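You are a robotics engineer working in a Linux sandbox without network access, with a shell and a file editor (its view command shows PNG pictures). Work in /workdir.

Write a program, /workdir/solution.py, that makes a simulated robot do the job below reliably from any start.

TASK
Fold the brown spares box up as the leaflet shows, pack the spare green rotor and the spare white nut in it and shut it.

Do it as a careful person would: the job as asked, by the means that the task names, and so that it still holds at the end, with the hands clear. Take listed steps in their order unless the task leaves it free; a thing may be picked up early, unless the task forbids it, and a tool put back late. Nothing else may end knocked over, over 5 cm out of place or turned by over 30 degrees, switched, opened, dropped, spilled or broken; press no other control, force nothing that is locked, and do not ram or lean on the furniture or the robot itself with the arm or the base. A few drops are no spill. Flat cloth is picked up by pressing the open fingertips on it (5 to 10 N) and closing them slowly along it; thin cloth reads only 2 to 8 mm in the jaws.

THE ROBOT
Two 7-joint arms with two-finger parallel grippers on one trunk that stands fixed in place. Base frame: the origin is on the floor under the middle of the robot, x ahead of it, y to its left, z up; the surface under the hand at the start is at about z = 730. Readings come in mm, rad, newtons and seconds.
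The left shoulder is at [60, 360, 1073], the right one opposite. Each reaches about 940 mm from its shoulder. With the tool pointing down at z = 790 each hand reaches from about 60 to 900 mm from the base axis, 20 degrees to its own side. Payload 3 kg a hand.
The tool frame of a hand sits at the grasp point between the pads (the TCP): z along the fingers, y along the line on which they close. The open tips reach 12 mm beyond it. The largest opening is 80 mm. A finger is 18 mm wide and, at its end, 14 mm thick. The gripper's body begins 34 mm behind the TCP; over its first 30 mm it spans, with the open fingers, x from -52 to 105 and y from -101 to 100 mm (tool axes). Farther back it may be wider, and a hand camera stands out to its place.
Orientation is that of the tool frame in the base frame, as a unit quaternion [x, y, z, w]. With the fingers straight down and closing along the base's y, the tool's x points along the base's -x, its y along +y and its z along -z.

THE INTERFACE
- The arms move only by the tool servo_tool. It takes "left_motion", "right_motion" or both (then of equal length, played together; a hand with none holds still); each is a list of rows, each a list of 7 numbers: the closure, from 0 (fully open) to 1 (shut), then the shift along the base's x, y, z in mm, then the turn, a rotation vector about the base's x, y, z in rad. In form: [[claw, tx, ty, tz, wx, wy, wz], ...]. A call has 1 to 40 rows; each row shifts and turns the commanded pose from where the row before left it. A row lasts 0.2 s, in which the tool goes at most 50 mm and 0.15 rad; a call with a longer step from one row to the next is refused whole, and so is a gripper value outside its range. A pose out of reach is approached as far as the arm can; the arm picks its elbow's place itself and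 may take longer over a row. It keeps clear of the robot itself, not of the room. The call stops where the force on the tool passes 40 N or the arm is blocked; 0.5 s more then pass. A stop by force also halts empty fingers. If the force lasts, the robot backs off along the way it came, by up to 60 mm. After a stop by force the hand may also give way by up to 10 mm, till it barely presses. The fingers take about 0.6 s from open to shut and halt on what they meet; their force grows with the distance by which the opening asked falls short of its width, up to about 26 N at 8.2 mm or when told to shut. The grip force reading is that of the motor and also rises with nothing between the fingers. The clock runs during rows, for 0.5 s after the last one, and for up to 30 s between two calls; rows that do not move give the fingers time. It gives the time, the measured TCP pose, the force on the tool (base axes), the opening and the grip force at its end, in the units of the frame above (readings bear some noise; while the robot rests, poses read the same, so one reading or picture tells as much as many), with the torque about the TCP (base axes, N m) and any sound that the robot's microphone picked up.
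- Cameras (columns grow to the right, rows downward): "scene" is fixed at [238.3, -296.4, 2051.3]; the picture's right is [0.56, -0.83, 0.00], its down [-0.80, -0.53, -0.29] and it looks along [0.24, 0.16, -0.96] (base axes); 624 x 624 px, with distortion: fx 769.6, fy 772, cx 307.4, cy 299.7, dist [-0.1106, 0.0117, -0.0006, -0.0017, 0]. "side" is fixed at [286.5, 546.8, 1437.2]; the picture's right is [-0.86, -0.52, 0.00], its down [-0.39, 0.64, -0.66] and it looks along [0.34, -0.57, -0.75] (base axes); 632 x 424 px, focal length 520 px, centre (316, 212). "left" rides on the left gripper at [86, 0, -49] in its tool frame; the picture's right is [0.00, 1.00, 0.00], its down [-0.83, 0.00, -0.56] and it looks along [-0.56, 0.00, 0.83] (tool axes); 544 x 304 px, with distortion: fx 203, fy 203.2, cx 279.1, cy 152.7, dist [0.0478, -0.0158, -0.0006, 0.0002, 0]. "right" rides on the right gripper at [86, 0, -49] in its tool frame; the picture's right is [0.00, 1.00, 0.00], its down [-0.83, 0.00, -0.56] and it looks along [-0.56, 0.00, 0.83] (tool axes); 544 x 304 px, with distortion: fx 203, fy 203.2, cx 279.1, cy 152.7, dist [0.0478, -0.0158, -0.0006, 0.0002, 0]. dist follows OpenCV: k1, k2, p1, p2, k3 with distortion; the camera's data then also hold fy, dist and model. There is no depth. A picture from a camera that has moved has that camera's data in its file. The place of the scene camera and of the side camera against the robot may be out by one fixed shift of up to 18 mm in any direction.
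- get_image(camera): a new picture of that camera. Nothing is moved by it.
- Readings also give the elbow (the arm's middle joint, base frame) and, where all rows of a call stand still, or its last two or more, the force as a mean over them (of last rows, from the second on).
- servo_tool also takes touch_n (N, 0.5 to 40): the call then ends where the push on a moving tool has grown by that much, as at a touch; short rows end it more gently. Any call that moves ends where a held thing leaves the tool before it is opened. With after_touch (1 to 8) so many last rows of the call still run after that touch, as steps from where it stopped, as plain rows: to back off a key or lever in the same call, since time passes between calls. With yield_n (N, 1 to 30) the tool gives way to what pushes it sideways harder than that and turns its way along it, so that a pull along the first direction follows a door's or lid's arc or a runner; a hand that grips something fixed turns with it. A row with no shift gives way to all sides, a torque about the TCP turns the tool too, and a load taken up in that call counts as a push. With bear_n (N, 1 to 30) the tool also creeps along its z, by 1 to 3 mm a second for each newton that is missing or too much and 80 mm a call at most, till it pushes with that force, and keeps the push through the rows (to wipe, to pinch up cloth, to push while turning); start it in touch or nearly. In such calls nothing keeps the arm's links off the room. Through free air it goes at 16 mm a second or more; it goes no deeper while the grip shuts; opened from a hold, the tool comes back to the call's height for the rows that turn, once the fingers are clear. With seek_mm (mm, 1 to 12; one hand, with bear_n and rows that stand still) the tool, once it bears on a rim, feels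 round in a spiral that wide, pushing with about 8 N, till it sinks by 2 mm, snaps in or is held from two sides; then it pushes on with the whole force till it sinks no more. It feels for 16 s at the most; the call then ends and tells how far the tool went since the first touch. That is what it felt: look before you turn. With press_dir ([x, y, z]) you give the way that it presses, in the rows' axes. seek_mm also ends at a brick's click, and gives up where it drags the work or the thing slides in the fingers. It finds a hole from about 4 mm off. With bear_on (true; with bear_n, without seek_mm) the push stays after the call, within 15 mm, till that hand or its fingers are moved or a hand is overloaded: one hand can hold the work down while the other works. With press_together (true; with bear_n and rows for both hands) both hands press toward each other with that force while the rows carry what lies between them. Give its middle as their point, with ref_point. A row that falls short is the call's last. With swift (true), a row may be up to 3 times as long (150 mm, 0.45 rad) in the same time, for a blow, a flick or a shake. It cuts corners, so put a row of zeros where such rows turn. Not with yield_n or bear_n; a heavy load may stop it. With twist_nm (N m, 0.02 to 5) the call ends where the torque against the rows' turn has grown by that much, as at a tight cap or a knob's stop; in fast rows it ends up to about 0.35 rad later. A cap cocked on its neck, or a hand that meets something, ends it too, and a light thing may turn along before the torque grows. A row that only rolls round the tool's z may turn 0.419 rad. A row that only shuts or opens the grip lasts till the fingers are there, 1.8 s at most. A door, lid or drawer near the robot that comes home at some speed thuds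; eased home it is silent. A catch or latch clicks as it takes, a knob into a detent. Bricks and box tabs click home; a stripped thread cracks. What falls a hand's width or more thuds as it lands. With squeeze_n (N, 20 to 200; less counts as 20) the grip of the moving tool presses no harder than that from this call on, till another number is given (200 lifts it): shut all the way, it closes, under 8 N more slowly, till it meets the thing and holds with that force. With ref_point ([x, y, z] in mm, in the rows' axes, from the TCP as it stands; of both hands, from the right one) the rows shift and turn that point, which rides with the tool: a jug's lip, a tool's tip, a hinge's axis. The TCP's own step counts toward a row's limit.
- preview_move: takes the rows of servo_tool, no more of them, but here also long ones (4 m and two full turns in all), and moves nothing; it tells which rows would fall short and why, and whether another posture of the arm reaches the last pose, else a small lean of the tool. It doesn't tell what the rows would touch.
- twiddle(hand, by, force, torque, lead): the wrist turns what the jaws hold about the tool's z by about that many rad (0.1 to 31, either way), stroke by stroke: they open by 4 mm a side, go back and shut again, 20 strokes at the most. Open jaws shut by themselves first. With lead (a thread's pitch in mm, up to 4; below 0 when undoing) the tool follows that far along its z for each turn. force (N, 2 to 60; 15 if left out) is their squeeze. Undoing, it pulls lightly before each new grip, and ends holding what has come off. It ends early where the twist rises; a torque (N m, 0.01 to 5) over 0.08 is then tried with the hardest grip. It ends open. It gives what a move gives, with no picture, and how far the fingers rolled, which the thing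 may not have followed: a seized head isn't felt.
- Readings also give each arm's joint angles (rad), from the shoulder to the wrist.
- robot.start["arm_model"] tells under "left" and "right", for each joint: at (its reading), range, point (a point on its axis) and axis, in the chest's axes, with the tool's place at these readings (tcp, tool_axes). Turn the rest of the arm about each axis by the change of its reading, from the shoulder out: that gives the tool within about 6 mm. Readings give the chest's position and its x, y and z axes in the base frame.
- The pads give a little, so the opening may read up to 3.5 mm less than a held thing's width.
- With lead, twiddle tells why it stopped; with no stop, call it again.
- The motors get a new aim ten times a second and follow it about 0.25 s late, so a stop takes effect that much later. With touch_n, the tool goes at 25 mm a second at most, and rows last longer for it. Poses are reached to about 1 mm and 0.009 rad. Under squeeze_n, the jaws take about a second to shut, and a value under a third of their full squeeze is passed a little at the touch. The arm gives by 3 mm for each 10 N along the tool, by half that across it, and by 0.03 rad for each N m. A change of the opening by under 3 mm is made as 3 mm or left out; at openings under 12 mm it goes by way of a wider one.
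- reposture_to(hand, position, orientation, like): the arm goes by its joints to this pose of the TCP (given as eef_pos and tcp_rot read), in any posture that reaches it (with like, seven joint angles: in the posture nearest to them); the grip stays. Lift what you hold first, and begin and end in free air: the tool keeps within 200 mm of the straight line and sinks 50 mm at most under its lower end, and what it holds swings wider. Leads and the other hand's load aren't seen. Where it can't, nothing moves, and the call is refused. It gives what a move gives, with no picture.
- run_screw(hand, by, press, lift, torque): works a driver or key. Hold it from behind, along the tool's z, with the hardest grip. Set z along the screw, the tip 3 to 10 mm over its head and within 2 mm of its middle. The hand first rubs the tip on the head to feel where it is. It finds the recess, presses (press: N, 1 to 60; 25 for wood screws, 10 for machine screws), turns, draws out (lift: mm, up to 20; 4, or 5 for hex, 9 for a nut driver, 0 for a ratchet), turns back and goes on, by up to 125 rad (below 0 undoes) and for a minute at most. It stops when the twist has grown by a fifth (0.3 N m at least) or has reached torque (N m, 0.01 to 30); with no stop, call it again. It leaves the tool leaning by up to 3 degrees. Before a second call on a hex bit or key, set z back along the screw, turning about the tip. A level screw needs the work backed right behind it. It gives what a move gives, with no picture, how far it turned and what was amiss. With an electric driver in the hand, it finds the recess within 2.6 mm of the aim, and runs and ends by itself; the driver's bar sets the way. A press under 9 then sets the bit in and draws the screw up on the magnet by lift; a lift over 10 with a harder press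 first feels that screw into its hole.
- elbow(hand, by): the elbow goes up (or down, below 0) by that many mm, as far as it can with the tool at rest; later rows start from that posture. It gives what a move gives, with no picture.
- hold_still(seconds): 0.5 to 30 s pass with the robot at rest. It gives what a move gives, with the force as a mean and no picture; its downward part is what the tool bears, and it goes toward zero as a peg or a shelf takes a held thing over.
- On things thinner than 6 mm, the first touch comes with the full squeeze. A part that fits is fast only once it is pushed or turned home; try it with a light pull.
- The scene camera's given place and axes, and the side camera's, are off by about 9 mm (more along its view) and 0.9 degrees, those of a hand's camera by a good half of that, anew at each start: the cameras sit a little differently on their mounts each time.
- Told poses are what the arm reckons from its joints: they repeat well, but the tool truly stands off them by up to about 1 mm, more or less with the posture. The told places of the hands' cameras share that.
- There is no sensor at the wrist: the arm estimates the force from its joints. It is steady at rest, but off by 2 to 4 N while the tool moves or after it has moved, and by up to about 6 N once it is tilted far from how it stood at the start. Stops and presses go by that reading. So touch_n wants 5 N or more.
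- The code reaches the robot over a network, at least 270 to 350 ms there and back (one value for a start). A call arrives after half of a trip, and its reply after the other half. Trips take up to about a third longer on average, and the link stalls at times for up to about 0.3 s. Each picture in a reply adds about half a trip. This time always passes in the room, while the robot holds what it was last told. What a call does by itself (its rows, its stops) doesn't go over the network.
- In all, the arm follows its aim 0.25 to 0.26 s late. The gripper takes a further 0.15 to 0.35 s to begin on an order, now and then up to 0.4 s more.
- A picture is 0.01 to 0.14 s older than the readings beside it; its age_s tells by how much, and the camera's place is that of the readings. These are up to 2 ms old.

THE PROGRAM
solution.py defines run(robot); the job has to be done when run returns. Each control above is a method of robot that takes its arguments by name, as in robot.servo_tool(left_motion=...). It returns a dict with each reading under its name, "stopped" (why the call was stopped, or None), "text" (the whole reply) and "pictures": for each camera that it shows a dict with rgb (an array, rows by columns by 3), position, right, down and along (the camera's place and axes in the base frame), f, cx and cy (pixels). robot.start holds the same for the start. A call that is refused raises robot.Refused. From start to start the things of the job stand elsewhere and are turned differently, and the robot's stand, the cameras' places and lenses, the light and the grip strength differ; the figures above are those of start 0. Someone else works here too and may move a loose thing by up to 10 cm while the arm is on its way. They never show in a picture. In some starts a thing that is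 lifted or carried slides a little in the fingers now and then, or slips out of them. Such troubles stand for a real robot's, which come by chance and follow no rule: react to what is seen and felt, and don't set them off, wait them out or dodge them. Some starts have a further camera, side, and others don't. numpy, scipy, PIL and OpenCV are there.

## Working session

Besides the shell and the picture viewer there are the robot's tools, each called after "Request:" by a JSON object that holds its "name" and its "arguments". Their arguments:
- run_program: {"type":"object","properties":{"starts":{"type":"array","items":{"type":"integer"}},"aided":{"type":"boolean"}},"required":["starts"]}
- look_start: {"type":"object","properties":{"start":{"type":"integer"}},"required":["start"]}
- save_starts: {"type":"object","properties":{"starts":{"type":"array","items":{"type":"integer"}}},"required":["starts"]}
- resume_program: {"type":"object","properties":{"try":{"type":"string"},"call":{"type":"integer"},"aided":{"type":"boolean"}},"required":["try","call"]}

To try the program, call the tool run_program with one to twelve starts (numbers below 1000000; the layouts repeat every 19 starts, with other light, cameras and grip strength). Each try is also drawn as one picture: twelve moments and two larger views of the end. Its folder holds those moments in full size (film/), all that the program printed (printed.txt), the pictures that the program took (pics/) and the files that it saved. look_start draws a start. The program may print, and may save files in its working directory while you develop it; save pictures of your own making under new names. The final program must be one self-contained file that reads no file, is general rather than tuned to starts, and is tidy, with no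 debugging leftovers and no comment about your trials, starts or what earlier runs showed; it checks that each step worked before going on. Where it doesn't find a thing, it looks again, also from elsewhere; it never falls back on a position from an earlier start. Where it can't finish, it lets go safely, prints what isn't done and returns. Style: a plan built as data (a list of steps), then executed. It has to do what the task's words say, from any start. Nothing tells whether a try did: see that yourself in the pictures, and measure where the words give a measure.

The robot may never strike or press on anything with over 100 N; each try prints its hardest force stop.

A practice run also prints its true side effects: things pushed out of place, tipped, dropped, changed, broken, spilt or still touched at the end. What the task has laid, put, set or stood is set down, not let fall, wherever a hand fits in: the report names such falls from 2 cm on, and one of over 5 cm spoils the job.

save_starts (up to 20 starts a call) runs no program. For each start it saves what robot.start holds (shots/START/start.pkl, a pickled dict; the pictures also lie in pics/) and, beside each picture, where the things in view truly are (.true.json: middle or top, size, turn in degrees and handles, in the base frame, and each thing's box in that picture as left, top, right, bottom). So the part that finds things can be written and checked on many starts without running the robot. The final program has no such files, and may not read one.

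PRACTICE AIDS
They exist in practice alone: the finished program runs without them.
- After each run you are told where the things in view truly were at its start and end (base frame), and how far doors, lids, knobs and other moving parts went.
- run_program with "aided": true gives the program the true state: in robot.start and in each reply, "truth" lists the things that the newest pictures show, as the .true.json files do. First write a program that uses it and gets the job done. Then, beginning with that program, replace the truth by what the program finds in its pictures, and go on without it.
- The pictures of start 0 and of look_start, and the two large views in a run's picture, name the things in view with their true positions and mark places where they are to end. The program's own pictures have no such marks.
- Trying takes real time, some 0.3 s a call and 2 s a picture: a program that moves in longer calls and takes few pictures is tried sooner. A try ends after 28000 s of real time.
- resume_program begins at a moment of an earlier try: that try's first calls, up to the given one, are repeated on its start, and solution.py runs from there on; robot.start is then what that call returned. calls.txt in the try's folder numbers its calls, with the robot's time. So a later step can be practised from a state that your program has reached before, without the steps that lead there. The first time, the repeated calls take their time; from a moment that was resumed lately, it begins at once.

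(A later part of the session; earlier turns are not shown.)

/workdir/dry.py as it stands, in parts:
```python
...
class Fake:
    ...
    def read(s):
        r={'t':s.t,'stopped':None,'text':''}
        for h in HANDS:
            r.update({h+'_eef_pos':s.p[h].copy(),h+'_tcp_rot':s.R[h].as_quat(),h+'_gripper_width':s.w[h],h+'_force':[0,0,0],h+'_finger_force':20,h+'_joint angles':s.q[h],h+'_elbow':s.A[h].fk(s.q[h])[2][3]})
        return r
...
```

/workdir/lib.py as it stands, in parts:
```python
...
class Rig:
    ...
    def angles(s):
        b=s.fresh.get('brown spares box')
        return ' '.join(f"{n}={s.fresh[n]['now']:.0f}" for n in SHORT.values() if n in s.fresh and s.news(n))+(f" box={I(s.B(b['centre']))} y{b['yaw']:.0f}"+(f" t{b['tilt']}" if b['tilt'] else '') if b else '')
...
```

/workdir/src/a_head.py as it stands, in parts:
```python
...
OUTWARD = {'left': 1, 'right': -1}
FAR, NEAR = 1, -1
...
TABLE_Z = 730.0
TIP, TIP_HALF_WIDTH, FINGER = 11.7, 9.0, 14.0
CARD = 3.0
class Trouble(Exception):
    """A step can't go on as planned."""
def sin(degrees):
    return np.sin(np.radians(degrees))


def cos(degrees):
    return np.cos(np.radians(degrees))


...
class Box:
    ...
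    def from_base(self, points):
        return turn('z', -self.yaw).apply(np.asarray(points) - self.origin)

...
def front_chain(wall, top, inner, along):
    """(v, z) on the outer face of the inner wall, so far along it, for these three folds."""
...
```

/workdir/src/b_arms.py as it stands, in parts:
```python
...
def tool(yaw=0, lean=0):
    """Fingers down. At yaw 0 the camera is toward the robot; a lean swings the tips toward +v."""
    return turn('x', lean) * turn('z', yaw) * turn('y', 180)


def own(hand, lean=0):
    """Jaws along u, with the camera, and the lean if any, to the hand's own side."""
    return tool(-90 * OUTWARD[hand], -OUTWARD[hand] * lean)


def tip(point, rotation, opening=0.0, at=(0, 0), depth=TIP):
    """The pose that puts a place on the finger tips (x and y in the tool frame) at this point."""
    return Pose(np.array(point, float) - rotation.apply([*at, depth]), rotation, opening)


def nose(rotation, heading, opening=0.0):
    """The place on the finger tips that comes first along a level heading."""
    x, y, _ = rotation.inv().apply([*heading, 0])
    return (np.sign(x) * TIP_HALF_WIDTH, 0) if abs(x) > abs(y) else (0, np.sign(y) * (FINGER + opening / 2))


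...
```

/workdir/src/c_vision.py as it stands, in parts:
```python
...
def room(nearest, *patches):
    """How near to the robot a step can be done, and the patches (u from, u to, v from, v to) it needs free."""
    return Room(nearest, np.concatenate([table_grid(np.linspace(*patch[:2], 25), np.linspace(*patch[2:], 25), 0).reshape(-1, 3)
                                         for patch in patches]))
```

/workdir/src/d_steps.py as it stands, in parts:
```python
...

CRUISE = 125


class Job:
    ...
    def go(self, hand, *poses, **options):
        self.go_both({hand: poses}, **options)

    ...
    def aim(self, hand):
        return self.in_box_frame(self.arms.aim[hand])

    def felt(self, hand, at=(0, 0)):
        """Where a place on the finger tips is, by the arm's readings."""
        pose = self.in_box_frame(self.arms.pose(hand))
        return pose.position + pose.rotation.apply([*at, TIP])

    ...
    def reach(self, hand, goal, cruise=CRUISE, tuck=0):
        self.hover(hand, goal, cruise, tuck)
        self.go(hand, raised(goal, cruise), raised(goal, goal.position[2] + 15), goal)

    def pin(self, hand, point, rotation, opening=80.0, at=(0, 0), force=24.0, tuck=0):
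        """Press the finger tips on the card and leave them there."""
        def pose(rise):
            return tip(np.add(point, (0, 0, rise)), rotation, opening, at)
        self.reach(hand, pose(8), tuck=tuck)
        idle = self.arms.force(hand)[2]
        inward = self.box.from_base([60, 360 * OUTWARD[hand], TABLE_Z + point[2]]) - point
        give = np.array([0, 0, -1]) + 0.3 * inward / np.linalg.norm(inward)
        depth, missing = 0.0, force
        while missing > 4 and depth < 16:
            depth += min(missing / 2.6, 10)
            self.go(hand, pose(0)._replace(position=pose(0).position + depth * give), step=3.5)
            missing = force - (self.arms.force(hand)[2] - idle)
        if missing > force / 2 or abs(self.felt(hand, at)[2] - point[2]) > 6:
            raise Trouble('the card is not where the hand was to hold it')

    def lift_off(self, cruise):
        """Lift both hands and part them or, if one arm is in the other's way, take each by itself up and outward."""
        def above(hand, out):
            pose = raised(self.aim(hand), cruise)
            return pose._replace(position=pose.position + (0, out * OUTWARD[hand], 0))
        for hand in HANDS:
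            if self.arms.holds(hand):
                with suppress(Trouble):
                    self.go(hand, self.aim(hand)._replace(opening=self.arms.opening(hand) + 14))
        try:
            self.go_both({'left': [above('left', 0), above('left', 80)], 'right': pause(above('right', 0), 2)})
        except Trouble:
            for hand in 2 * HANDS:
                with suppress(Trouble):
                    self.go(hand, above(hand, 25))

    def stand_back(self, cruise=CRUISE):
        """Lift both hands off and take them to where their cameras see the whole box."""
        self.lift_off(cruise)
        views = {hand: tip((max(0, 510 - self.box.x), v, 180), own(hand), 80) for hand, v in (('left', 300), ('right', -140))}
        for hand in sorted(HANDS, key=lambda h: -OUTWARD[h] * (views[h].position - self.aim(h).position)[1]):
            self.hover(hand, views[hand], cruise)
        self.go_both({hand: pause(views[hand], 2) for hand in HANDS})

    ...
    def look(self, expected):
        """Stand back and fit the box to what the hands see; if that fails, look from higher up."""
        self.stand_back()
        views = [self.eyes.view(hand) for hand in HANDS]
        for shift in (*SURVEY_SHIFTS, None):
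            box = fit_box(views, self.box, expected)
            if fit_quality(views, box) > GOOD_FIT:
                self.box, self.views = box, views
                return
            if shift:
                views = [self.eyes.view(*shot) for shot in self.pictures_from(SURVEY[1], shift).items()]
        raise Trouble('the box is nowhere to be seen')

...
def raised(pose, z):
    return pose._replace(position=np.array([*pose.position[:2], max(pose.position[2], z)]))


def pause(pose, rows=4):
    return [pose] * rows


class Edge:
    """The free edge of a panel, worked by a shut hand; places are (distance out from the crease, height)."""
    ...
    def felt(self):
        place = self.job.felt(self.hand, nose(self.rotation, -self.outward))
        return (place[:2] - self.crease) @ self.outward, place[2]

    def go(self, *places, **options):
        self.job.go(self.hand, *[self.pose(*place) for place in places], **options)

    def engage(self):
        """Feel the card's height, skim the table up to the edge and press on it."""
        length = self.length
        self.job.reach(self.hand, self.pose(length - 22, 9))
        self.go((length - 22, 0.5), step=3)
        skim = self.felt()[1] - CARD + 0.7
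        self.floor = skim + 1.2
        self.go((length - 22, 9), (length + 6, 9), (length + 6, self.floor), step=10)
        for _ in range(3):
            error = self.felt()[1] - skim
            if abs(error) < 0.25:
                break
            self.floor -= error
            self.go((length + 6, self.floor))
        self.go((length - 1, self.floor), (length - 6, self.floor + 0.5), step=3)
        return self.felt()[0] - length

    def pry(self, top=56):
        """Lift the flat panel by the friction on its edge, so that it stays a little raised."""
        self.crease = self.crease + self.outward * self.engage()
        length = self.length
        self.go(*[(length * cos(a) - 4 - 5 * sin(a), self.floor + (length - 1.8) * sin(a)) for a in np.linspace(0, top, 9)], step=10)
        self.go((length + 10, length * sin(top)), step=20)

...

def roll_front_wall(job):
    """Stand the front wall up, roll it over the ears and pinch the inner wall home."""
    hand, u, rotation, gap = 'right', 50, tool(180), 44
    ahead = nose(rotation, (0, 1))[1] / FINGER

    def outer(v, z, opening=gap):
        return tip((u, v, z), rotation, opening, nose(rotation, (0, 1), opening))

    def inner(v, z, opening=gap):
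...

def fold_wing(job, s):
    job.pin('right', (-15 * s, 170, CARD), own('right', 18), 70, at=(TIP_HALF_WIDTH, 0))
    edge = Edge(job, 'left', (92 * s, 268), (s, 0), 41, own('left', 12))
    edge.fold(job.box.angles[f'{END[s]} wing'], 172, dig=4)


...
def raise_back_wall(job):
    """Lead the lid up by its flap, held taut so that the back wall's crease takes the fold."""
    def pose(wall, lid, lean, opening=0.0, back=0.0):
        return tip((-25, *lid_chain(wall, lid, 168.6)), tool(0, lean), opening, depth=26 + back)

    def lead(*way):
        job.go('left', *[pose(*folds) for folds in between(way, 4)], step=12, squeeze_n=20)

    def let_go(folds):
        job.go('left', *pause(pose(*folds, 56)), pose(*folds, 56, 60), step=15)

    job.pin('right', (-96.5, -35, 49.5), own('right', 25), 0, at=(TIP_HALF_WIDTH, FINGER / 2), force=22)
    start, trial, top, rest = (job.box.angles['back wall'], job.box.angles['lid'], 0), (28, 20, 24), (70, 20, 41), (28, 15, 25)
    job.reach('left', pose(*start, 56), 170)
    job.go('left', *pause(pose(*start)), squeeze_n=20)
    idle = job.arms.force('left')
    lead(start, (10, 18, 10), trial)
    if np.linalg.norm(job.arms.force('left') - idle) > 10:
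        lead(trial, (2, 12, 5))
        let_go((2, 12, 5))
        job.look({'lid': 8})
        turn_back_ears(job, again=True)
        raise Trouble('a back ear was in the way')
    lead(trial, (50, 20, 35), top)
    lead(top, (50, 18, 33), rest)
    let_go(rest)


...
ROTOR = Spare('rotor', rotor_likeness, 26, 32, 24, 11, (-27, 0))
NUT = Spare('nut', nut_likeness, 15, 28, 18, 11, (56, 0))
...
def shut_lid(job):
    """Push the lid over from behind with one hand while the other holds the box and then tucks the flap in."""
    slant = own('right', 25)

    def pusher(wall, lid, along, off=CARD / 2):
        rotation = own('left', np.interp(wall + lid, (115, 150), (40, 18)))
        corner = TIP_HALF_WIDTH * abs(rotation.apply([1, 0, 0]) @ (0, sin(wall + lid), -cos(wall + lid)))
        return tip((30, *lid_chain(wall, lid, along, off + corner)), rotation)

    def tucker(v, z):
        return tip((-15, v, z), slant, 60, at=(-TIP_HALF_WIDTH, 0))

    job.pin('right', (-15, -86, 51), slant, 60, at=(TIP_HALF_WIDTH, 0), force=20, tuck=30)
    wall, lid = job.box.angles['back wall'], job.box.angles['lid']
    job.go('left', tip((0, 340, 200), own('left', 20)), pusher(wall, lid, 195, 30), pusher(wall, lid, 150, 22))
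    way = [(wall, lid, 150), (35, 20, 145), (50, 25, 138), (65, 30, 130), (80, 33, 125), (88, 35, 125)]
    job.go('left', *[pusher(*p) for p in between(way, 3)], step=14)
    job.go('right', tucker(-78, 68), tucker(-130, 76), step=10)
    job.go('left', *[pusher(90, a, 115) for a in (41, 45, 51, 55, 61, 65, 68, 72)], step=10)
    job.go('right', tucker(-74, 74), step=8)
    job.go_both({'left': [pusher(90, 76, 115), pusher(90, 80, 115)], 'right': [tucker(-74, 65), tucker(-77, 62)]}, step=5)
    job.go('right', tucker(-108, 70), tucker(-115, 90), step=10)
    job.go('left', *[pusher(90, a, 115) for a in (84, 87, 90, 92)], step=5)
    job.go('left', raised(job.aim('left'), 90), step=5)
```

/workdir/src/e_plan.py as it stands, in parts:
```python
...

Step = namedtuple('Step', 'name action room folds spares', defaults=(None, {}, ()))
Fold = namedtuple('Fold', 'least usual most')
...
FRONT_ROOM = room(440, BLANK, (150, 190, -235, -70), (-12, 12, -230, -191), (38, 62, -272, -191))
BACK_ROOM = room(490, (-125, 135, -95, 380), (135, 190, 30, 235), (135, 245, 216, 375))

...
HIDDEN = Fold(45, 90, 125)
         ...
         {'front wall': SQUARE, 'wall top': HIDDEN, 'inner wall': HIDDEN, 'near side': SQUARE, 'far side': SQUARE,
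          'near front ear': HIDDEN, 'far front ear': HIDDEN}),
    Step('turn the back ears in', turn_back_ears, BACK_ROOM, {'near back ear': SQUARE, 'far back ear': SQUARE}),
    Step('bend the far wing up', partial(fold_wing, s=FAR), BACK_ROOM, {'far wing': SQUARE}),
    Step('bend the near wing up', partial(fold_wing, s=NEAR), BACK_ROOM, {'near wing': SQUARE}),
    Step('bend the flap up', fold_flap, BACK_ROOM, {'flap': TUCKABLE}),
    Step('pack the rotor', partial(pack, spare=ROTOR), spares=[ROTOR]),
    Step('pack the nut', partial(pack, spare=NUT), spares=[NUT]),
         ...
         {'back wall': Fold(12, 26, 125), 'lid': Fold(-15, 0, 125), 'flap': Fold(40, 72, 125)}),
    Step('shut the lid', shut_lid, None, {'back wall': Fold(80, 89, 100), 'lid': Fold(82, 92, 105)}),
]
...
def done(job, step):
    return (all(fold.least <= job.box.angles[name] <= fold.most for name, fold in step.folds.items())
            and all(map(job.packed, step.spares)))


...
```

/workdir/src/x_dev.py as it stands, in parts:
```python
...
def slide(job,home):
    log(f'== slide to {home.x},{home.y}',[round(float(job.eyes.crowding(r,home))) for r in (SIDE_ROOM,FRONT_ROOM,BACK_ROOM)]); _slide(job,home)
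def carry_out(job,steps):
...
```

```bash
cd /workdir && cp -r src my/src_1 && python3 - <<'E'
import re
s=open('src/d_steps.py').read()
def rep(a,b):
    global s
    assert s.count(a)==1,(s.count(a),a)
    s=s.replace(a,b)
# pin / press
a=s.index("    def pin(self"); b=s.index("    def lift_off(self")
s=s[:a]+'''    def press(self, hand, touching, force):
        """Aim ever deeper than a pose that about touches, till the hand bears down with this force; tells if it does."""
        idle = self.arms.force(hand)[2]
        inward = self.box.from_base([60, 360 * OUTWARD[hand], TABLE_Z + touching.position[2]]) - touching.position
        give = np.array([0, 0, -1]) + 0.3 * inward / np.linalg.norm(inward)
        depth, missing = 0.0, force
        while missing > 4 and depth < 16:
            depth += min(missing / STIFFNESS, 10)
            self.go(hand, touching._replace(position=touching.position + depth * give), step=3.5)
            missing = force - (self.arms.force(hand)[2] - idle)
        return missing < force / 2

    def pin(self, hand, point, rotation, opening=80.0, at=(0, 0), force=24.0, tuck=0):
        """Press the finger tips on the card and leave them there."""
        touching = tip(point, rotation, opening, at)
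        self.reach(hand, raised(touching, touching.position[2] + 8), tuck=tuck)
        if not self.press(hand, touching, force) or abs(self.felt(hand, at)[2] - point[2]) > 6:
            raise Trouble('the card is not where the hand was to hold it')

'''+s[b:]
rep("CRUISE = 125\n","CRUISE = 125\nSTIFFNESS = 2.6\n")
rep('''        def above(hand, out):
            pose = raised(self.aim(hand), cruise)
            return pose._replace(position=pose.position + (0, out * OUTWARD[hand], 0))
''','''        def above(hand, out, ahead=0):
            pose = raised(self.aim(hand), cruise)
            return pose._replace(position=pose.position + (ahead, out * OUTWARD[hand], 0))
''')
rep("self.go(hand, above(hand, 25))","self.go(hand, above(hand, 25, ahead=40 * (self.arms.aim[hand].position[0] < 420)))")
rep('''        views = {hand: tip((max(0, 510 - self.box.x), v, 180), own(hand), 80) for hand, v in (('left', 300), ('right', -140))}
''','''        views = {hand: tip((max(0, nearest - self.box.x), v, 180), own(hand), 80)
                 for hand, nearest, v in (('left', 510, 300), ('right', 460, -140))}
''')
rep('''        self.stand_back()
        views = [self''','''        for _ in range(2):
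            with suppress(Trouble):
                self.stand_back()
                break
        views = [self''')
# pry
rep('''        self.go((length - 1, self.floor), (length - 6, self.floor + 0.5), step=3)
        return self.felt()[0] - length
''','''        for push in (3, 5, 7, 9):
            self.go((length - push, self.floor + 0.3), step=3)
            if self.felt()[0] > length - push + 1.7:
                break
        return self.felt()[0] - length
''')
rep('''        self.go(*[(length * cos(a) - 4 - 5 * sin(a), self.floor + (length - 1.8) * sin(a)) for a in np.linspace(0, top, 9)], step=10)
''','''        arc = [(length - 2.8 - 1.5 * sin(a)) * np.array([cos(a), sin(a)]) + (0, self.floor) for a in np.linspace(0, top, 9)]
        self.go(*arc, step=10)
''')
rep("def pry(self, top=56)","def pry(self, top=58)")
# front wall
a=s.index("def roll_front_wall"); b=s.index("def fold_wing")
s=s[:a]+'''ROLL = ('front wall', 'wall top', 'inner wall')
ROLL_U, ROLL_GAP = 50, 44


def astride(v, z, opening=ROLL_GAP, face='inner', lean=0):
    """The jaws across the front wall; the place is that of a face of the finger on the lid's side, or of the other one."""
    side = np.sign(nose(tool(180), (0, 1))[1])
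    offset = {'outer': opening / 2 + FINGER, 'inner': opening / 2, 'other': -opening / 2}[face]
    return tip((ROLL_U, v, z), tool(180, lean), opening, (0, side * offset))


def lift_front_wall(job):
    """Raise the flat wall by the friction on its far edge, and get a finger under it."""
    edge = Edge(job, 'right', (0, -89), (0, -1), 105, tool(180))
    found = edge.engage() + 105
    edge.go(*[(found - push, edge.floor + z) for push, z in ((5.5, 0), (5.5, 6), (5.5, 13), (6.5, 26), (12, 42), (19, 54))],
            step=10)
    edge.go((111, 54), (111, 8), step=15)
    start = astride(-200, 3, face='outer')
    job.go('right', start._replace(opening=0), *pause(start), step=15)
    job.go('right', *[astride(v, z, face='outer') for v, z in ((-189, 2), (-188, 10), (-186, 20))], step=6)


def push_front_wall_over(job, folds):
    """Push the wall up and over with the back of a finger, and walk that finger out to the inner wall's edge."""
    def behind(wall, top, inner, back=0):
        steep = wall + top + inner < 90
        place = front_chain(wall, top, inner, 49.5) - (0, 5) if steep else front_chain(wall, top, inner, 44.5)
        return astride(*(place + 2 * np.array([cos(wall), -sin(wall)]) - (back, 0)), face='outer')

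    if sum(folds) < 20:
        lift_front_wall(job)
    else:
        job.reach('right', behind(*folds, back=16))
    bent = 14 + max(0, folds[2] - 5)
    way = [(15, 12, 10), (21, 19, 14), (28, 32, 14), (35, 44, bent), (48, 46, bent), (60, 46, bent), (72, 46, bent), (80, 46, bent)]
    job.go('right', *[behind(*place) for place in way if sum(place) > min(sum(folds) + 10, 130)], step=10)
    job.go('right', *[behind(80, top, 14) for top in (58, 70, 84)], step=6)
    job.go('right', astride(-55, 44), step=4)
    job.go('right', astride(-55, 50.5), step=4)
    for _ in range(3):
        job.go('right', astride(-47, 50.5), astride(-59, 50.5), step=4)
    job.go('right', astride(-47, 50.5), step=4)
    job.go('right', astride(-45, 50.5, 48), astride(-43, 50.5, 52), astride(-41, 50.5, 56), astride(-38, 50.5, 60), step=3)
    job.go('right', astride(-40, 50, 60), astride(-41, 43, 60), astride(-43, 36, 57), step=4)


def gather_front_wall(job):
    """Stand a wall that is creased all through up again, and come down on the inner wall."""
    job.reach('right', astride(-136, 28, 80, 'other'))
    job.go('right', *[astride(-94, 30, opening, 'other', lean=30) for opening in (80, 80, 60, 44, 44)], step=8)
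    job.go('right', astride(-94, 33, 48, 'other'), step=6)


def roll_front_wall(job):
    """Roll the front wall over the ears. Pinched, and borne on with the palm, its tabs click home as the jaws let go."""
    job.pin('left', (-17, 120, CARD), tool(), force=23)
    folds = [job.box.angles[name] for name in ROLL]
    if sum(folds) < 135:
        push_front_wall_over(job, folds)
    else:
        gather_front_wall(job)
    job.go('right', astride(-46, 29, 50), astride(-50, 22, 42), step=4, restarts=4)
    job.go('right', *[astride(*place) for place in ((-53, 15, 39), (-56, 10, 36), (-61, 5.5, 30), (-68, 6, 22), (-75, 7.5, 13))],
           step=3, restarts=4)
    pinch = tip((ROLL_U, -85.5, 8), tool(180))
    for force in (25, 29, 32):
        job.go('right', *pause(pinch, 5))
        job.press('right', pinch, force)
        job.go('right', *pause(job.aim('right')._replace(opening=22)))
        job.go('right', pinch._replace(opening=22))
        if job.arms.clicks:
            return


'''+s[b:]
rep("(28, 20, 24), (70, 20, 41), (28, 15, 25)","(28, 20, 24), (82, 14, 45), (36, 12, 28)")
rep("lead(trial, (50, 20, 35), top)\n    lead(top, (50, 18, 33), rest)","lead(trial, (55, 20, 37), top)\n    lead(top, (58, 14, 35), rest)")
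rep('''    way = [(wall, lid, 150), (35, 20, 145), (50, 25, 138), (65, 30, 130), (80, 33, 125), (88, 35, 125)]
''','''    way = [(35, 20, 145), (50, 25, 138), (65, 30, 130), (80, 33, 125), (88, 35, 125)]
    way = [(wall, lid, 150)] + [place for place in way if sum(place[:2]) > min(wall + lid + 10, 120)]
''')
open('src/d_steps.py','w').write(s)

s=open('src/e_plan.py').read()
rep("Step = namedtuple('Step', 'name action room folds spares', defaults=(None, {}, ()))","Step = namedtuple('Step', 'name action room folds spares clicks', defaults=(None, {}, (), False))")
rep("BACK_ROOM = room(490, (-125, 135, -95, 380), (135, 190, 30, 235), (135, 245, 216, 375))",
'''TRAY_AND_LID = (-125, 135, -95, 380)
BACK_ROOM = room(490, TRAY_AND_LID, (135, 190, 30, 235))
FAR_WING_ROOM = room(490, TRAY_AND_LID, (135, 245, 216, 375))
NEAR_WING_ROOM = room(522, TRAY_AND_LID)
LID_ROOM = room(490, TRAY_AND_LID)''')
rep("'near front ear': HIDDEN, 'far front ear': HIDDEN}),","'near front ear': HIDDEN, 'far front ear': HIDDEN}, clicks=True),")
rep("s=FAR), BACK_ROOM, {'far wing'","s=FAR), FAR_WING_ROOM, {'far wing'")
rep("s=NEAR), BACK_ROOM, {'near wing'","s=NEAR), NEAR_WING_ROOM, {'near wing'")
rep("fold_flap, BACK_ROOM","fold_flap, LID_ROOM")
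a=s.index("    Step('pack the rotor'"); b=s.index("    Step('shut the lid'")
s=s[:a]+'''    Step('raise the back wall', raise_back_wall, LID_ROOM,
         {'back wall': Fold(12, 33, 125), 'lid': Fold(-15, 0, 125), 'flap': Fold(40, 72, 125)}),
    Step('pack the rotor', partial(pack, spare=ROTOR), spares=[ROTOR]),
    Step('pack the nut', partial(pack, spare=NUT), spares=[NUT]),
'''+s[b:]
rep('''            and all(map(job.packed, step.spares)))''','''            and all(map(job.packed, step.spares)) and (job.arms.clicks or not step.clicks))''')
open('src/e_plan.py','w').write(s)
E
sed -i 's/for r in (SIDE_ROOM,FRONT_ROOM,BACK_ROOM)/for r in (SIDE_ROOM,FRONT_ROOM,BACK_ROOM,FAR_WING_ROOM,NEAR_WING_ROOM)/' src/x_dev.py; ./B; sed -n 50,200p dry.py | cut -c1-200
```

```text
        f=[f for f in traceback.extract_stack()[:-1] if f.name not in('go','go_both','play','<listcomp>')][-1]; where=f.name
        hs=[h for h in HANDS if h+'_motion' in k]; n=len(k[hs[0]+'_motion']); s.t+=0.2*n+0.9
        def upd(key,v,low,note=''):
            if (v<s.worst[key][0]) if low else (v>s.worst[key][0]): s.worst[key]=(v,where+note)
        for i in range(n):
            for h in hs:
                row=k[h+'_motion'][i]; s.p[h]=s.p[h]+row[1:4]; s.R[h]=Rotation.from_rotvec(row[4:])*s.R[h]; s.w[h]=80*(1-row[0])
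                s.q[h],e=s.A[h].ik(s.p[h],s.R[h].as_matrix(),s.q[h],n=8); upd('reach',e,False,h[0])
                room=np.minimum(s.q[h]-s.A[h].lim[:,0],s.A[h].lim[:,1]-s.q[h]); upd('lim',room.min()*57,True,f'{h[0]}{room.argmin()+1}')
                upd('elbow'+h[0].upper(),abs(s.A[h].fk(s.q[h])[2][3][1]),False)
            if i%2==0 or i==n-1:
                g,nm=kin.arm_gap(s.A,s.q)
                for h in hs:
                    for j in range(12):
                        if g>8: break
                        q2={**s.q,h:swivel(s.A[h],s.q[h],s.p[h],s.R[h].as_matrix(),OUTWARD[h])}; g2,n2=kin.arm_gap(s.A,q2)
                        if g2<=g: break
                        s.q,g,nm=q2,g2,n2
                upd('gap',g,True,':'+nm)
                if np.linalg.norm(s.p['left']-s.p['right'])<260: upd('hand',kin.hand_gap(*[(s.p[h],s.R[h].as_matrix(),s.w[h]) for h in HANDS]),True)
        return s.read()
def pin(self,hand,point,rotation,opening=80.,at=(0,0),force=25,**k):
    self.reach(hand,tip(point,rotation,opening,at),**k)
Job.pin=pin
IT=[float(a) for a in os.environ.get('IT','560,-395').split(',')]
Arms.holds=lambda s,h:traceback.extract_stack()[-2].name=='slide'
Arms.touch=lambda s,h,d:True
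Arms.picture=lambda s,c:None
Eyes.view=lambda *a:None
def spot(view,likeness,middle,reach): return np.array([IT[0],IT[1]+(60 if likeness is nut_likeness else 0),middle[2]])
_open=Arms.opening
Arms.opening=lambda s,h:30 if s.reading[h+'_gripper_width']<1 and traceback.extract_stack()[-2].name=='pack' else _open(s,h)
def dry(x,y,yaw=0,only=None):
    rob=Fake(); job=Job(rob); Dev.job=job; job.box=Box(x,y,yaw); print('--- box',x,y)
    for k,step in enumerate([Step('survey',lambda j:[j.pictures_from(p,(0,0)) for p in SURVEY]),PLAN[0],Step('slide',lambda j:slide(j,Box(500,20,0,j.box.angles)))]+PLAN[1:]):
        name=step.name
        if only and k and not any(o in name for o in only):
            job.box=job.box.folded({n:f.usual for n,f in step.folds.items()}); continue
        t=rob.t
        step.action(job); job.stand_back(); job.box=job.box.folded({n:f.usual for n,f in step.folds.items()})
        w=rob.worst; o=''
        for k,lim,low in (('gap',float(os.environ.get('G',45)),1),('hand',12,1),('reach',2,0),('elbowR',410,0),('elbowL',640,0),('lim',5,1),('sink',20,0)):
            if (w[k][0]<lim if low else w[k][0]>lim): o+=f' {k} {w[k][0]:.0f} ({w[k][1]})'
        if o or '-v' in sys.argv: print(f'{name[:24]:24s} {rob.t-t:3.0f}s',o)
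        if '-q' in sys.argv: print('     ',*[str(np.degrees(rob.q[h]).round())+str(rob.A[h].fk(rob.q[h])[2][3].round()) for h in HANDS])
        rob.reset()
    print('total',int(rob.t))
if __name__=='__main__':
    only=[a for a in sys.argv[1:] if not a[0].isdigit() and a[0]!='-']
    for a in [a for a in sys.argv[1:] if a[0].isdigit()] or ['420,100','490,20','580,-20']: dry(*map(float,a.split(',')),only=only)
```

```bash
cd /workdir && sed -i 's/^Job.pin=pin/Job.pin=pin; Job.press=lambda *a:True/' dry.py && time python3 dry.py 410,-60,-20 near\ side 2>&1 | tail -4; python3 dry.py 490,20 522,-30 522,110 600,20 roll wing raise pack shut 2>&1 | cut -c1-170
```

```text
--- box 410.0 -60.0
survey                    18s  sink 52 (flyl<pictures_from)
stand the near side up    39s  sink 22 (flyr<stand_back)
total 56
--- box 490.0 20.0
survey                    18s  sink 52 (flyl<pictures_from)
roll the front wall over  76s  hand 3 (push_front_wall_over) elbowR 412 (lift_front_wall)
bend the near wing up     40s  lim 5 (reachl4)
raise the back wall       34s  gap 27 (lead:l7/l7) hand -8 (lead)
pack the rotor            29s  sink 31 (flyr<seen_from)
pack the nut              28s  sink 31 (flyr<seen_from)
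shut the lid              38s  elbowL 655 (shut_lid)
total 301
--- box 522.0 -30.0
survey                    18s  sink 52 (flyl<pictures_from)
roll the front wall over  76s  hand 3 (push_front_wall_over) elbowR 419 (lift_front_wall)
raise the back wall       34s  gap 27 (lead:l7/l7) hand -8 (lead)
pack the rotor            28s  sink 21 (flyr<seen_from)
pack the nut              28s  sink 21 (flyr<seen_from)
total 300
--- box 522.0 110.0
survey                    18s  sink 52 (flyl<pictures_from)
roll the front wall over  76s  hand 3 (push_front_wall_over)
raise the back wall       34s  gap 27 (lead:l7/l7) hand -8 (lead) sink 23 (flyl<stand_back)
pack the rotor            29s  sink 52 (flyr<seen_from)
pack the nut              29s  sink 52 (flyr<seen_from)
shut the lid              38s  elbowL 656 (shut_lid)
total 302
--- box 600.0 20.0
survey                    18s  sink 52 (flyl<pictures_from)
roll the front wall over  76s  hand 3 (push_front_wall_over)
raise the back wall       34s  gap 27 (lead:l7/l7) hand -8 (lead)
pack the rotor            28s  sink 28 (flyr<seen_from)
pack the nut              28s  sink 28 (flyr<seen_from)
total 301
real	0m2.547s
user	0m2.663s
sys	0m0.060s
```

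```bash
cd /workdir && cp src/d_steps.py /tmp/d.py; for v in "-25 -60 25 45" "0 -35 25 45" "0 -60 25 45" "-10 -55 30 42" "15 -45 25 45"; do set -- $v; sed -e "s/return tip((-25, \*lid_chain/return tip(($1, *lid_chain/" -e "s/job.pin('right', (-96.5, -35, 49.5), own('right', 25)/job.pin('right', (-96.5, $2, 49.5), own('right', $3)/" -e "s/(82, 14, 45)/(82, 14, $4)/" /tmp/d.py > src/d_steps.py; echo "$v: $(G=80 python3 dry.py 522,20 raise | grep raise)"; done; cp /tmp/d.py src/d_steps.py
```

```text
-25 -60 25 45: raise the back wall       34s  gap 41 (lead:l6/l7) hand 8 (lead)
0 -35 25 45: raise the back wall       34s  gap 42 (lead:l7/l7)
0 -60 25 45: raise the back wall       34s  gap 54 (lead:l6/l7)
-10 -55 30 42: raise the back wall       34s  gap 73 (lead:l6/l7)
15 -45 25 45: raise the back wall       34s  gap 57 (lead:l6/l7)
```

```bash
cd /workdir && sed -i -e "s/return tip((-25, \*lid_chain/return tip((-10, *lid_chain/" -e "s/job.pin('right', (-96.5, -35, 49.5), own('right', 25)/job.pin('right', (-96.5, -55, 49.5), own('right', 30)/" -e "s/(82, 14, 45)/(82, 14, 43)/" src/d_steps.py && ./B
```

```text
(no output)
```

Request:
{"name": "run_program", "arguments": {"starts": [10,13,7], "aided": true}}

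```text
start 10: the program ran to its end; ended at 762 s after 345 calls; force stops 1, the hardest at 40 N; side effects: none; picture: runs/088_start10/film.png
truly, at the start (base frame, mm): brown spares box middle [409.0, -62.0, 731.0], turned -19.0 degrees; spare green rotor middle [390.0, -334.0, 746.0], turned 105.0 degrees; brown spares box inside top [410.0, -60.0, 733.0], turned -19.0 degrees; spare white nut middle [481.0, -363.0, 743.0], turned 75.0 degrees; brown spares box right side middle [524.0, -101.0, 731.0], turned to 0.0 degrees (shut 90.0, open 0.0); brown spares box right back ear middle [560.0, 6.0, 731.0], turned to 0.0 degrees (shut 90.0, open 0.0); brown spares box back wall middle [446.0, 45.0, 731.0], turned to -0.0 degrees (shut 90.0, open 0.0); brown spares box front wall middle [373.0, -169.0, 731.0], turned to -0.0 degrees (shut 90.0, open 0.0); brown spares box right front ear middle [486.0, -210.0, 731.0], turned to -0.0 degrees (shut 90.0, open 0.0); grey tray middle [421.0, -348.0, 735.0], turned 75.0 degrees; brown spares box right lid wing middle [587.0, 115.0, 731.0], turned to 0.0 degrees (shut 90.0, open 0.0); brown spares box lid middle [481.0, 147.0, 731.0], turned to 0.0 degrees (shut 90.0, open 0.0); brown spares box left side middle [295.0, -23.0, 731.0], turned to 0.0 degrees (shut 90.0, open 0.0); brown spares box left back ear middle [332.0, 84.0, 731.0], turned to 0.0 degrees (shut 90.0, open 0.0); brown spares box wall top middle [364.0, -195.0, 731.0], turned to -0.0 degrees (shut 90.0, open 0.0); brown spares box inner wall middle [355.0, -221.0, 731.0], turned to 0.0 degrees (shut 90.0, open 0.0)
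truly, at the end (base frame, mm): brown spares box middle [457.0, -2.0, 732.0], turned -1.0 degrees; spare green rotor middle [390.0, -334.0, 746.0], turned 105.0 degrees; brown spares box inside top [457.0, 0.0, 733.0], turned -1.0 degrees; spare white nut middle [481.0, -363.0, 743.0], turned 75.0 degrees; brown spares box inner wall middle [455.0, -165.0, 752.0], turned to -0.9 degrees (shut 90.0, open 0.0); brown spares box right front ear middle [537.0, -107.0, 761.0], turned to 50.8 degrees (shut 90.0, open 0.0); brown spares box wall top middle [455.0, -142.0, 738.0], turned to 25.9 degrees (shut 90.0, open 0.0); brown spares box left front ear middle [380.0, -101.0, 760.0], turned to 60.6 degrees (shut 90.0, open 0.0); brown spares box front wall middle [455.0, -115.0, 734.0], turned to 5.4 degrees (shut 90.0, open 0.0); brown spares box lid flap middle [460.0, 323.0, 732.0], turned to 0.0 degrees (shut 90.0, open 0.0); brown spares box right side middle [560.0, -3.0, 755.0], turned to 73.1 degrees (shut 90.0, open 0.0); brown spares box left side middle [356.0, -1.0, 755.0], turned to 79.4 degrees (shut 90.0, open 0.0); brown spares box right lid wing middle [570.0, 221.0, 732.0], turned to 0.1 degrees (shut 90.0, open 0.0); brown spares box lid middle [459.0, 219.0, 732.0], turned to -0.0 degrees (shut 90.0, open 0.0); grey tray middle [421.0, -348.0, 735.0], turned 75.0 degrees; brown spares box left lid wing middle [349.0, 223.0, 732.0], turned to 0.2 degrees (shut 90.0, open 0.0)
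truly, parts that move: brown spares box right side turns from 90 (shut) to 0 (open) degrees: 0 at the start, 0 to 140.7 on the way, 73.1 at the end; brown spares box right back ear turns from 90 (shut) to 0 (open) degrees: 0 at the start, -10.4 to 0.4 on the way, -4.3 at the end; brown spares box back wall turns from 90 (shut) to 0 (open) degrees: -0 at the start, -0 to -0 on the way, 0 at the end; brown spares box front wall turns from 90 (shut) to 0 (open) degrees: -0 at the start, -0 to 22.1 on the way, 5.4 at the end; brown spares box right front ear turns from 90 (shut) to 0 (open) degrees: -0 at the start, -10.4 to 113.3 on the way, 50.8 at the end; brown spares box right lid wing turns from 90 (shut) to 0 (open) degrees: 0 at the start, 0 to 0.1 on the way, 0.1 at the end; brown spares box lid turns from 90 (shut) to 0 (open) degrees: 0 at the start, 0 to 0 on the way, -0 at the end; brown spares box left side turns from 90 (shut) to 0 (open) degrees: 0 at the start, 0 to 150.1 on the way, 79.4 at the end
Stopped: could not roll the front wall over the ears. Not done: roll the front wall over the ears; turn the back ears in; bend the far wing up; bend the near wing up; bend the flap up; raise the back wall; pack the rotor; pack the nut; shut the lid.

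start 13: the program ran to its end; ended at 798 s after 361 calls; force stops 2, the hardest at 40 N; side effects: none; picture: runs/088_start13/film.png
truly, at the start (base frame, mm): brown spares box middle [591.0, -103.0, 731.0], turned -16.0 degrees; spare green rotor middle [571.0, -460.0, 746.0], turned -115.0 degrees; brown spares box inside top [591.0, -101.0, 733.0], turned -16.0 degrees; spare white nut middle [521.0, -378.0, 743.0], turned -145.0 degrees; grey tray middle [556.0, -429.0, 735.0], turned -145.0 degrees; brown spares box back wall middle [623.0, 6.0, 731.0], turned to -0.0 degrees (shut 90.0, open 0.0); brown spares box lid middle [654.0, 110.0, 731.0], turned to 0.0 degrees (shut 90.0, open 0.0); brown spares box right back ear middle [738.0, -29.0, 731.0], turned to 0.0 degrees (shut 90.0, open 0.0); brown spares box left back ear middle [507.0, 40.0, 731.0], turned to 0.0 degrees (shut 90.0, open 0.0); brown spares box right lid wing middle [761.0, 81.0, 731.0], turned to 0.0 degrees (shut 90.0, open 0.0); brown spares box left lid wing middle [548.0, 144.0, 731.0], turned to 0.0 degrees (shut 90.0, open 0.0); brown spares box right side middle [707.0, -137.0, 731.0], turned to 0.0 degrees (shut 90.0, open 0.0); brown spares box left side middle [475.0, -68.0, 731.0], turned to 0.0 degrees (shut 90.0, open 0.0); brown spares box lid flap middle [683.0, 209.0, 731.0], turned to 0.0 degrees (shut 90.0, open 0.0); brown spares box inner wall middle [543.0, -263.0, 731.0], turned to 0.0 degrees (shut 90.0, open 0.0); brown spares box front wall middle [559.0, -211.0, 731.0], turned to -0.0 degrees (shut 90.0, open 0.0)
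truly, at the end (base frame, mm): brown spares box middle [538.0, -2.0, 731.0], turned -3.0 degrees; spare green rotor middle [516.0, -8.0, 745.0], turned -45.0 degrees; brown spares box inside top [538.0, -1.0, 733.0], turned -3.0 degrees; spare white nut middle [592.0, -4.0, 742.0], turned -88.0 degrees; brown spares box wall top middle [533.0, -88.0, 780.0], turned to 90.0 degrees (shut 90.0, open 0.0); brown spares box lid flap middle [534.0, -80.0, 764.0], turned to 88.1 degrees (shut 90.0, open 0.0); brown spares box front wall middle [533.0, -91.0, 756.0], turned to 89.4 degrees (shut 90.0, open 0.0); brown spares box inner wall middle [533.0, -84.0, 756.0], turned to 89.1 degrees (shut 90.0, open 0.0); brown spares box right front ear middle [601.0, -91.0, 756.0], turned to 89.6 degrees (shut 90.0, open 0.0); brown spares box left front ear middle [466.0, -85.0, 756.0], turned to 89.6 degrees (shut 90.0, open 0.0); brown spares box lid middle [538.0, 5.0, 782.0], turned to 91.2 degrees (shut 90.0, open 0.0); brown spares box right lid wing middle [629.0, -3.0, 763.0], turned to 91.0 degrees (shut 90.0, open 0.0); brown spares box left lid wing middle [446.0, 6.0, 763.0], turned to 91.0 degrees (shut 90.0, open 0.0); brown spares box right side middle [634.0, -7.0, 756.0], turned to 89.3 degrees (shut 90.0, open 0.0); brown spares box left side middle [441.0, 3.0, 756.0], turned to 89.3 degrees (shut 90.0, open 0.0); brown spares box back wall middle [542.0, 88.0, 756.0], turned to 87.2 degrees (shut 90.0, open 0.0)
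truly, parts that move: brown spares box back wall turns from 90 (shut) to 0 (open) degrees: -0 at the start, -0.1 to 90.5 on the way, 87.2 at the end; brown spares box lid turns from 90 (shut) to 0 (open) degrees: 0 at the start, 0 to 91.8 on the way, 91.2 at the end; brown spares box right back ear turns from 90 (shut) to 0 (open) degrees: 0 at the start, -10.9 to 172 on the way, 89.4 at the end; brown spares box left back ear turns from 90 (shut) to 0 (open) degrees: 0 at the start, -15.7 to 172 on the way, 89.4 at the end; brown spares box right lid wing turns from 90 (shut) to 0 (open) degrees: 0 at the start, 0 to 172 on the way, 91 at the end; brown spares box left lid wing turns from 90 (shut) to 0 (open) degrees: 0 at the start, 0 to 172 on the way, 91 at the end; brown spares box right side turns from 90 (shut) to 0 (open) degrees: 0 at the start, 0 to 140.9 on the way, 89.3 at the end; brown spares box left side turns from 90 (shut) to 0 (open) degrees: 0 at the start, 0 to 143.2 on the way, 89.3 at the end
The box is folded, packed and shut.

start 7: the program ran to its end; ended at 907 s after 410 calls; force stops 0; side effects: none; picture: runs/088_start7/film.png
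truly, at the start (base frame, mm): brown spares box middle [641.0, -5.0, 731.0], turned 3.0 degrees; spare green rotor middle [570.0, -367.0, 746.0], turned 75.0 degrees; brown spares box inside top [641.0, -3.0, 733.0], turned 3.0 degrees; spare white nut middle [633.0, -439.0, 743.0], turned 45.0 degrees; brown spares box left back ear middle [514.0, 100.0, 731.0], turned to 0.0 degrees (shut 90.0, open 0.0); brown spares box left side middle [520.0, -12.0, 731.0], turned to 0.0 degrees (shut 90.0, open 0.0); brown spares box back wall middle [634.0, 108.0, 731.0], turned to -0.0 degrees (shut 90.0, open 0.0); brown spares box left lid wing middle [517.0, 212.0, 731.0], turned to 0.0 degrees (shut 90.0, open 0.0); grey tray middle [590.0, -395.0, 735.0], turned 45.0 degrees; brown spares box left front ear middle [527.0, -127.0, 731.0], turned to -0.0 degrees (shut 90.0, open 0.0); brown spares box lid middle [627.0, 216.0, 731.0], turned to 0.0 degrees (shut 90.0, open 0.0); brown spares box front wall middle [647.0, -118.0, 731.0], turned to -0.0 degrees (shut 90.0, open 0.0); brown spares box wall top middle [649.0, -145.0, 731.0], turned to -0.0 degrees (shut 90.0, open 0.0); brown spares box inner wall middle [651.0, -172.0, 731.0], turned to 0.0 degrees (shut 90.0, open 0.0); brown spares box right back ear middle [754.0, 115.0, 731.0], turned to 0.0 degrees (shut 90.0, open 0.0); brown spares box right side middle [761.0, 2.0, 731.0], turned to 0.0 degrees (shut 90.0, open 0.0)
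truly, at the end (base frame, mm): brown spares box middle [588.0, 6.0, 731.0], turned -2.0 degrees; spare green rotor middle [557.0, 13.0, 745.0], turned 118.0 degrees; brown spares box inside top [588.0, 7.0, 733.0], turned -2.0 degrees; spare white nut middle [645.0, 5.0, 742.0], turned 81.0 degrees; brown spares box wall top middle [584.0, -80.0, 780.0], turned to 81.2 degrees (shut 90.0, open 0.0); brown spares box front wall middle [584.0, -83.0, 756.0], turned to 89.5 degrees (shut 90.0, open 0.0); brown spares box inner wall middle [584.0, -76.0, 757.0], turned to 97.9 degrees (shut 90.0, open 0.0); brown spares box lid flap middle [585.0, -73.0, 753.0], turned to 88.2 degrees (shut 90.0, open 0.0); brown spares box right front ear middle [652.0, -83.0, 756.0], turned to 89.6 degrees (shut 90.0, open 0.0); brown spares box left front ear middle [517.0, -78.0, 756.0], turned to 89.6 degrees (shut 90.0, open 0.0); brown spares box lid middle [588.0, 11.0, 776.0], turned to 92.1 degrees (shut 90.0, open 0.0); brown spares box right lid wing middle [679.0, 5.0, 757.0], turned to 90.8 degrees (shut 90.0, open 0.0); brown spares box right side middle [684.0, 2.0, 756.0], turned to 89.5 degrees (shut 90.0, open 0.0); brown spares box left lid wing middle [496.0, 12.0, 757.0], turned to 90.9 degrees (shut 90.0, open 0.0); brown spares box left side middle [491.0, 9.0, 756.0], turned to 89.4 degrees (shut 90.0, open 0.0); brown spares box back wall middle [591.0, 95.0, 756.0], turned to 90.1 degrees (shut 90.0, open 0.0)
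truly, parts that move: brown spares box left back ear turns from 90 (shut) to 0 (open) degrees: 0 at the start, -11.3 to 171.8 on the way, 89.7 at the end; brown spares box left side turns from 90 (shut) to 0 (open) degrees: 0 at the start, 0 to 141.1 on the way, 89.4 at the end; brown spares box back wall turns from 90 (shut) to 0 (open) degrees: -0 at the start, -0.2 to 90.6 on the way, 90.1 at the end; brown spares box left lid wing turns from 90 (shut) to 0 (open) degrees: 0 at the start, 0 to 172 on the way, 90.9 at the end; brown spares box left front ear turns from 90 (shut) to 0 (open) degrees: -0 at the start, -11.3 to 131.9 on the way, 89.6 at the end; brown spares box lid turns from 90 (shut) to 0 (open) degrees: 0 at the start, -0.8 to 92.1 on the way, 92.1 at the end; brown spares box front wall turns from 90 (shut) to 0 (open) degrees: -0 at the start, -0 to 92.9 on the way, 89.5 at the end; brown spares box wall top turns from 90 (shut) to 0 (open) degrees: -0 at the start, -0.8 to 97.5 on the way, 81.2 at the end
While trying to pack the nut: the nut is not where it was seen
The box is folded, packed and shut.
```

```bash
cd /workdir; C=330 my/S 3
```

```text
088_start10
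   stand near side up | @409,-62 y-19.3 err -1.2,0.8,-0.1 LS=0(0) q1.00 c0 | @409,-62 y-19.6 err -1.3,0.7,-0.3 LS=6(74) q0.98 c0 | [140]sweep:STOP r40 | @413,-63 y-20.0 err -0.7,0.5,-0.1 LS=46(85) q0.95 c0 | @413,-64 y-20.0 err -1.4,0.4,-0.1 LS=82(86) q0.96 c0
   stand far side up | slide to 460,0 [-13, -20, 30, 30, 62] | @459,-0 y-0.2 err -1.2,0.5,-0.2 q0.95 c0 | @456,-2 y-1.0 err -1.6,0.7,-0.3 RS=70(73) q0.85 c0
   roll front wall ov | @455,-1 y-1.0 err -2.7,1.1,-0.4 FW=15(5) WT=15(26) IW=-10(-1) LS=82(79) RS=70(73) LF=60(61) RF=47(51) q0.87 c0 | @456,-1 y-0.8 err -2.1,0.9,-0.2 FW=7(5) WT=21(26) IW=-3(-1) LS=81(79) RS=71(73) LF=60(61) RF=55(51) q0.89 c0 | @455,-2 y-0.8 err -1.5,0.5,-0.2 FW=7(5) WT=21(26) IW=-1(-1) LS=80(79) RS=71(73) LF=60
088_start13
   stand near side up | @593,-105 y-17.3 err 0.2,-0.7,0.1 LS=3(2) q0.98 c0 | [89]pry:STOP r40 | @594,-106 y-17.9 err -0.1,-0.6,0.2 LS=4(3) q0.98 c0 | @595,-106 y-18.4 err -0.3,-0.1,-0.4 LS=73(75) q0.97 c0
   stand far side up | slide to 540,20 [-15, -15, -15, -15, -15] | @540,18 y-0.2 err -0.3,-0.9,-0.2 q0.96 c0 | @538,17 y-0.9 err -1.0,-1.2,-0.3 RS=69(73) q0.88 c0
   roll front wall ov | [361]roll_front_wall:STOP l40 | @539,15 y-0.7 err 0.5,-2.4,-0.0 FW=89(89) WT=109(90) IW=79(89) LS=90(89) RS=90(89) LF=89(90) RF=92(90) q0.96 c2
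   bend near wing up | @539,15 y-0.4 err 0.3,-1.6,0.1 LW=2(0) q0.95 c2 | @538,13 y-1.2 err 0.3,-2.6,-0.1 LW=91(91) q0.95 c2
   shut lid | @538,-4 y-2.8 err -0.1,-2.3,0.1 BW=85(87) LID=93(91) q0.97 c2 | !! The box is folded, packed and shut.
088_start7
   stand near side up | @641,-6 y3.3 err 0.2,-0.7,-0.0 LS=1(0) q1.00 c0 | @642,-6 y2.8 err 0.2,0.1,-0.1 LS=-1(0) q1.00 c0 | @643,-6 y2.4 err 0.5,0.1,0.2 LS=1(0) q1.00 c0 | @647,-7 y0.8 err -0.6,-0.7,-0.3 LS=72(73) q0.99 c0
   stand far side up | slide to 595,20 [-15, -15, -15, -15, -15] | @595,20 y-0.1 err -0.1,-0.0,-0.1 q0.98 c0 | @593,18 y-1.0 err -1.2,-0.8,-0.3 RS=69(73) q0.86 c0
   roll front wall ov | @594,18 y-0.8 err 0.7,0.4,-0.2 FW=85(90) WT=98(80) IW=89(99) LS=91(89) RS=88(89) LF=86(90) RF=85(90) q0.97 c0 | @593,21 y-0.8 err 0.4,-0.2,-0.1 FW=84(90) WT=97(80) IW=90(98) LS=91(89) RS=88(89) LF=86(90) RF=86(90) q0.97 c2
   raise back wall | @592,18 y-1.1 err -0.4,0.4,-0.0 BW=25(28) LID=5(-1) FL=16(72) q0.93 c2 | @589,18 y-1.0 err 0.5,0.7,-0.4 BW=25(29) LID=5(-1) FL=71(74) q0.97 c2
   pack nut | spot nut None 633,-439,743 | !!  the nut is not where it was seen | @590,18 y-1.0 err 0.5,0.9,-0.4 q0.97 c2 | spot nut None 564,-369,743 | @589,18 y-1.0 err 0.4,0.9,-0.3 q0.97 c2
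   shut lid | @587,6 y-2.3 err -1.1,-0.2,-0.1 BW=91(90) LID=92(92) q0.98 c2 | !! The box is folded, packed and shut.
```

```bash
cd /workdir && for r in 7 13 10; do echo start $r; grep -E "\] (engage|pry)" runs/088_start$r/log.txt | awk '{ if ($2=="pry" && last=="engage") {print prev; print $0}; last=$2; prev=$0 }' | sed -e 's/ box=/ b/' -e 's/stopped in row.*limit//' | cut -c1-90 | paste - - | cut -c1-170 | head -9; done
```

```text
start 7
[38] engage  L -158,48,16 e -2,0,1 F -3,1,0 |	[41] pry  L -133,48,54 e -1,0,1 F -1,0,-1 |
[83] engage  L -157,48,15 e -3,0,0 F -9,0,2 |	[86] pry  L -132,48,53 e 0,0,1 F -1,-1,-1 |
[129] engage  L -157,47,15 e -3,0,0 F -7,1,3 |	[132] pry  L -133,48,52 e -1,0,0 F 0,0,0 (r F -1,3,23) | b2,1 y-1
[170] engage  L -157,48,14 e -3,0,0 F -7,2,1 |	[172] pry  L -133,47,52 e 0,0,0 F 0,0,-1 | LS=7
[234] engage  R 158,-49,15 e 2,-1,1 F 4,2,2 |	[236] pry  R 133,-48,52 e 0,0,0 F -2,1,1 | RS=21
[531] engage  L 144,271,16 e 2,0,1 F 7,-1,0 | RW=2	[533] pry  L 125,272,47 e 3,1,2 F 7,1,0 | RW=54
[576] engage  L -144,270,15 e -2,0,0 F -7,1,2 |	[579] pry  L -122,270,46 e 0,0,0 F 0,-1,-1 | LW=10 b0,1 y-1
[623] engage  L 1,358,13 e 1,3,1 F -1,8,2 |	[625] pry  L 1,341,45 e 1,4,2 F -1,11,6 | FL=54
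start 13
[40] engage  L -156,48,14 e -2,1,0 F -10,0,3 |	[43] pry  L -131,48,51 e 0,1,0 F -2,0,-1 (r F 0,0,18) | LS=2 b3,0 y-1
[87] engage  L -157,48,14 e -3,0,-1 F -11,0,1 |	[89] pry  L -154,48,28 e -22,0,-24 F -1,1,1 (r F -3,-2,5)  at 40 N | b2,0 y-1
[135] engage  L -157,48,14 e -3,1,0 F -10,4,3 |	[138] pry  L -135,48,52 e -3,0,1 F -11,1,4 (r F -1,0,22) | LS=54 b2,0 y-0
[205] engage  R 158,-48,16 e 2,-1,2 F 2,0,-2 | RS=2	[208] pry  R 135,-50,54 e 3,-2,3 F 5,-2,0 | RS=55
[456] engage  L 144,270,15 e 2,0,1 F 6,2,-1 | RW=2 b0,2 y0	[458] pry  L 125,272,47 e 2,1,2 F 7,3,1 | RW=54 b1,3 y1
[503] engage  L -145,270,14 e -3,0,0 F -8,1,0 | b0,2 y0	[506] pry  L -124,270,46 e 0,-1,0 F -2,-1,-1 | b0,2 y-0
[548] engage  L -145,271,14 e -3,0,0 F -9,0,1 | b0,2 y-0	[551] pry  L -124,271,45 e 0,0,0 F -1,-1,0 | LW=8 b0,2 y-1
[594] engage  L 0,360,13 e 0,3,1 F -1,6,0 | b0,3 y0	[597] pry  L 0,343,45 e 0,4,2 F -3,11,4 | FL=54 b0,3 y0
start 10
[38] engage  L -155,48,15 e -3,0,0 F -7,1,1 | b3,0 y0	[40] pry  L -130,48,52 e 0,0,0 F 1,1,1 | b4,-1 y-0
[81] engage  L -156,48,14 e -2,0,0 F -5,1,1 |	[84] pry  L -135,48,52 e -4,0,0 F -10,2,5 | LS=52 b2,0 y0
[130] engage  L -148,48,17 e 2,1,8 F -1,6,16 | LS=93 L:body-LS-3	[132] pry  L -122,47,47 e 1,0,0 F -1,0,-1 | LS=76
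[234] engage  R 158,-48,15 e 2,0,1 F 4,2,0 | L:body-LS-2 L:body-LB-0	[236] pry  R 136,-50,53 e 3,-2,2 F 6,-2,0 | RS=53 b0,-3 y-0 L:body-LS-2 L:body-LB-1
```

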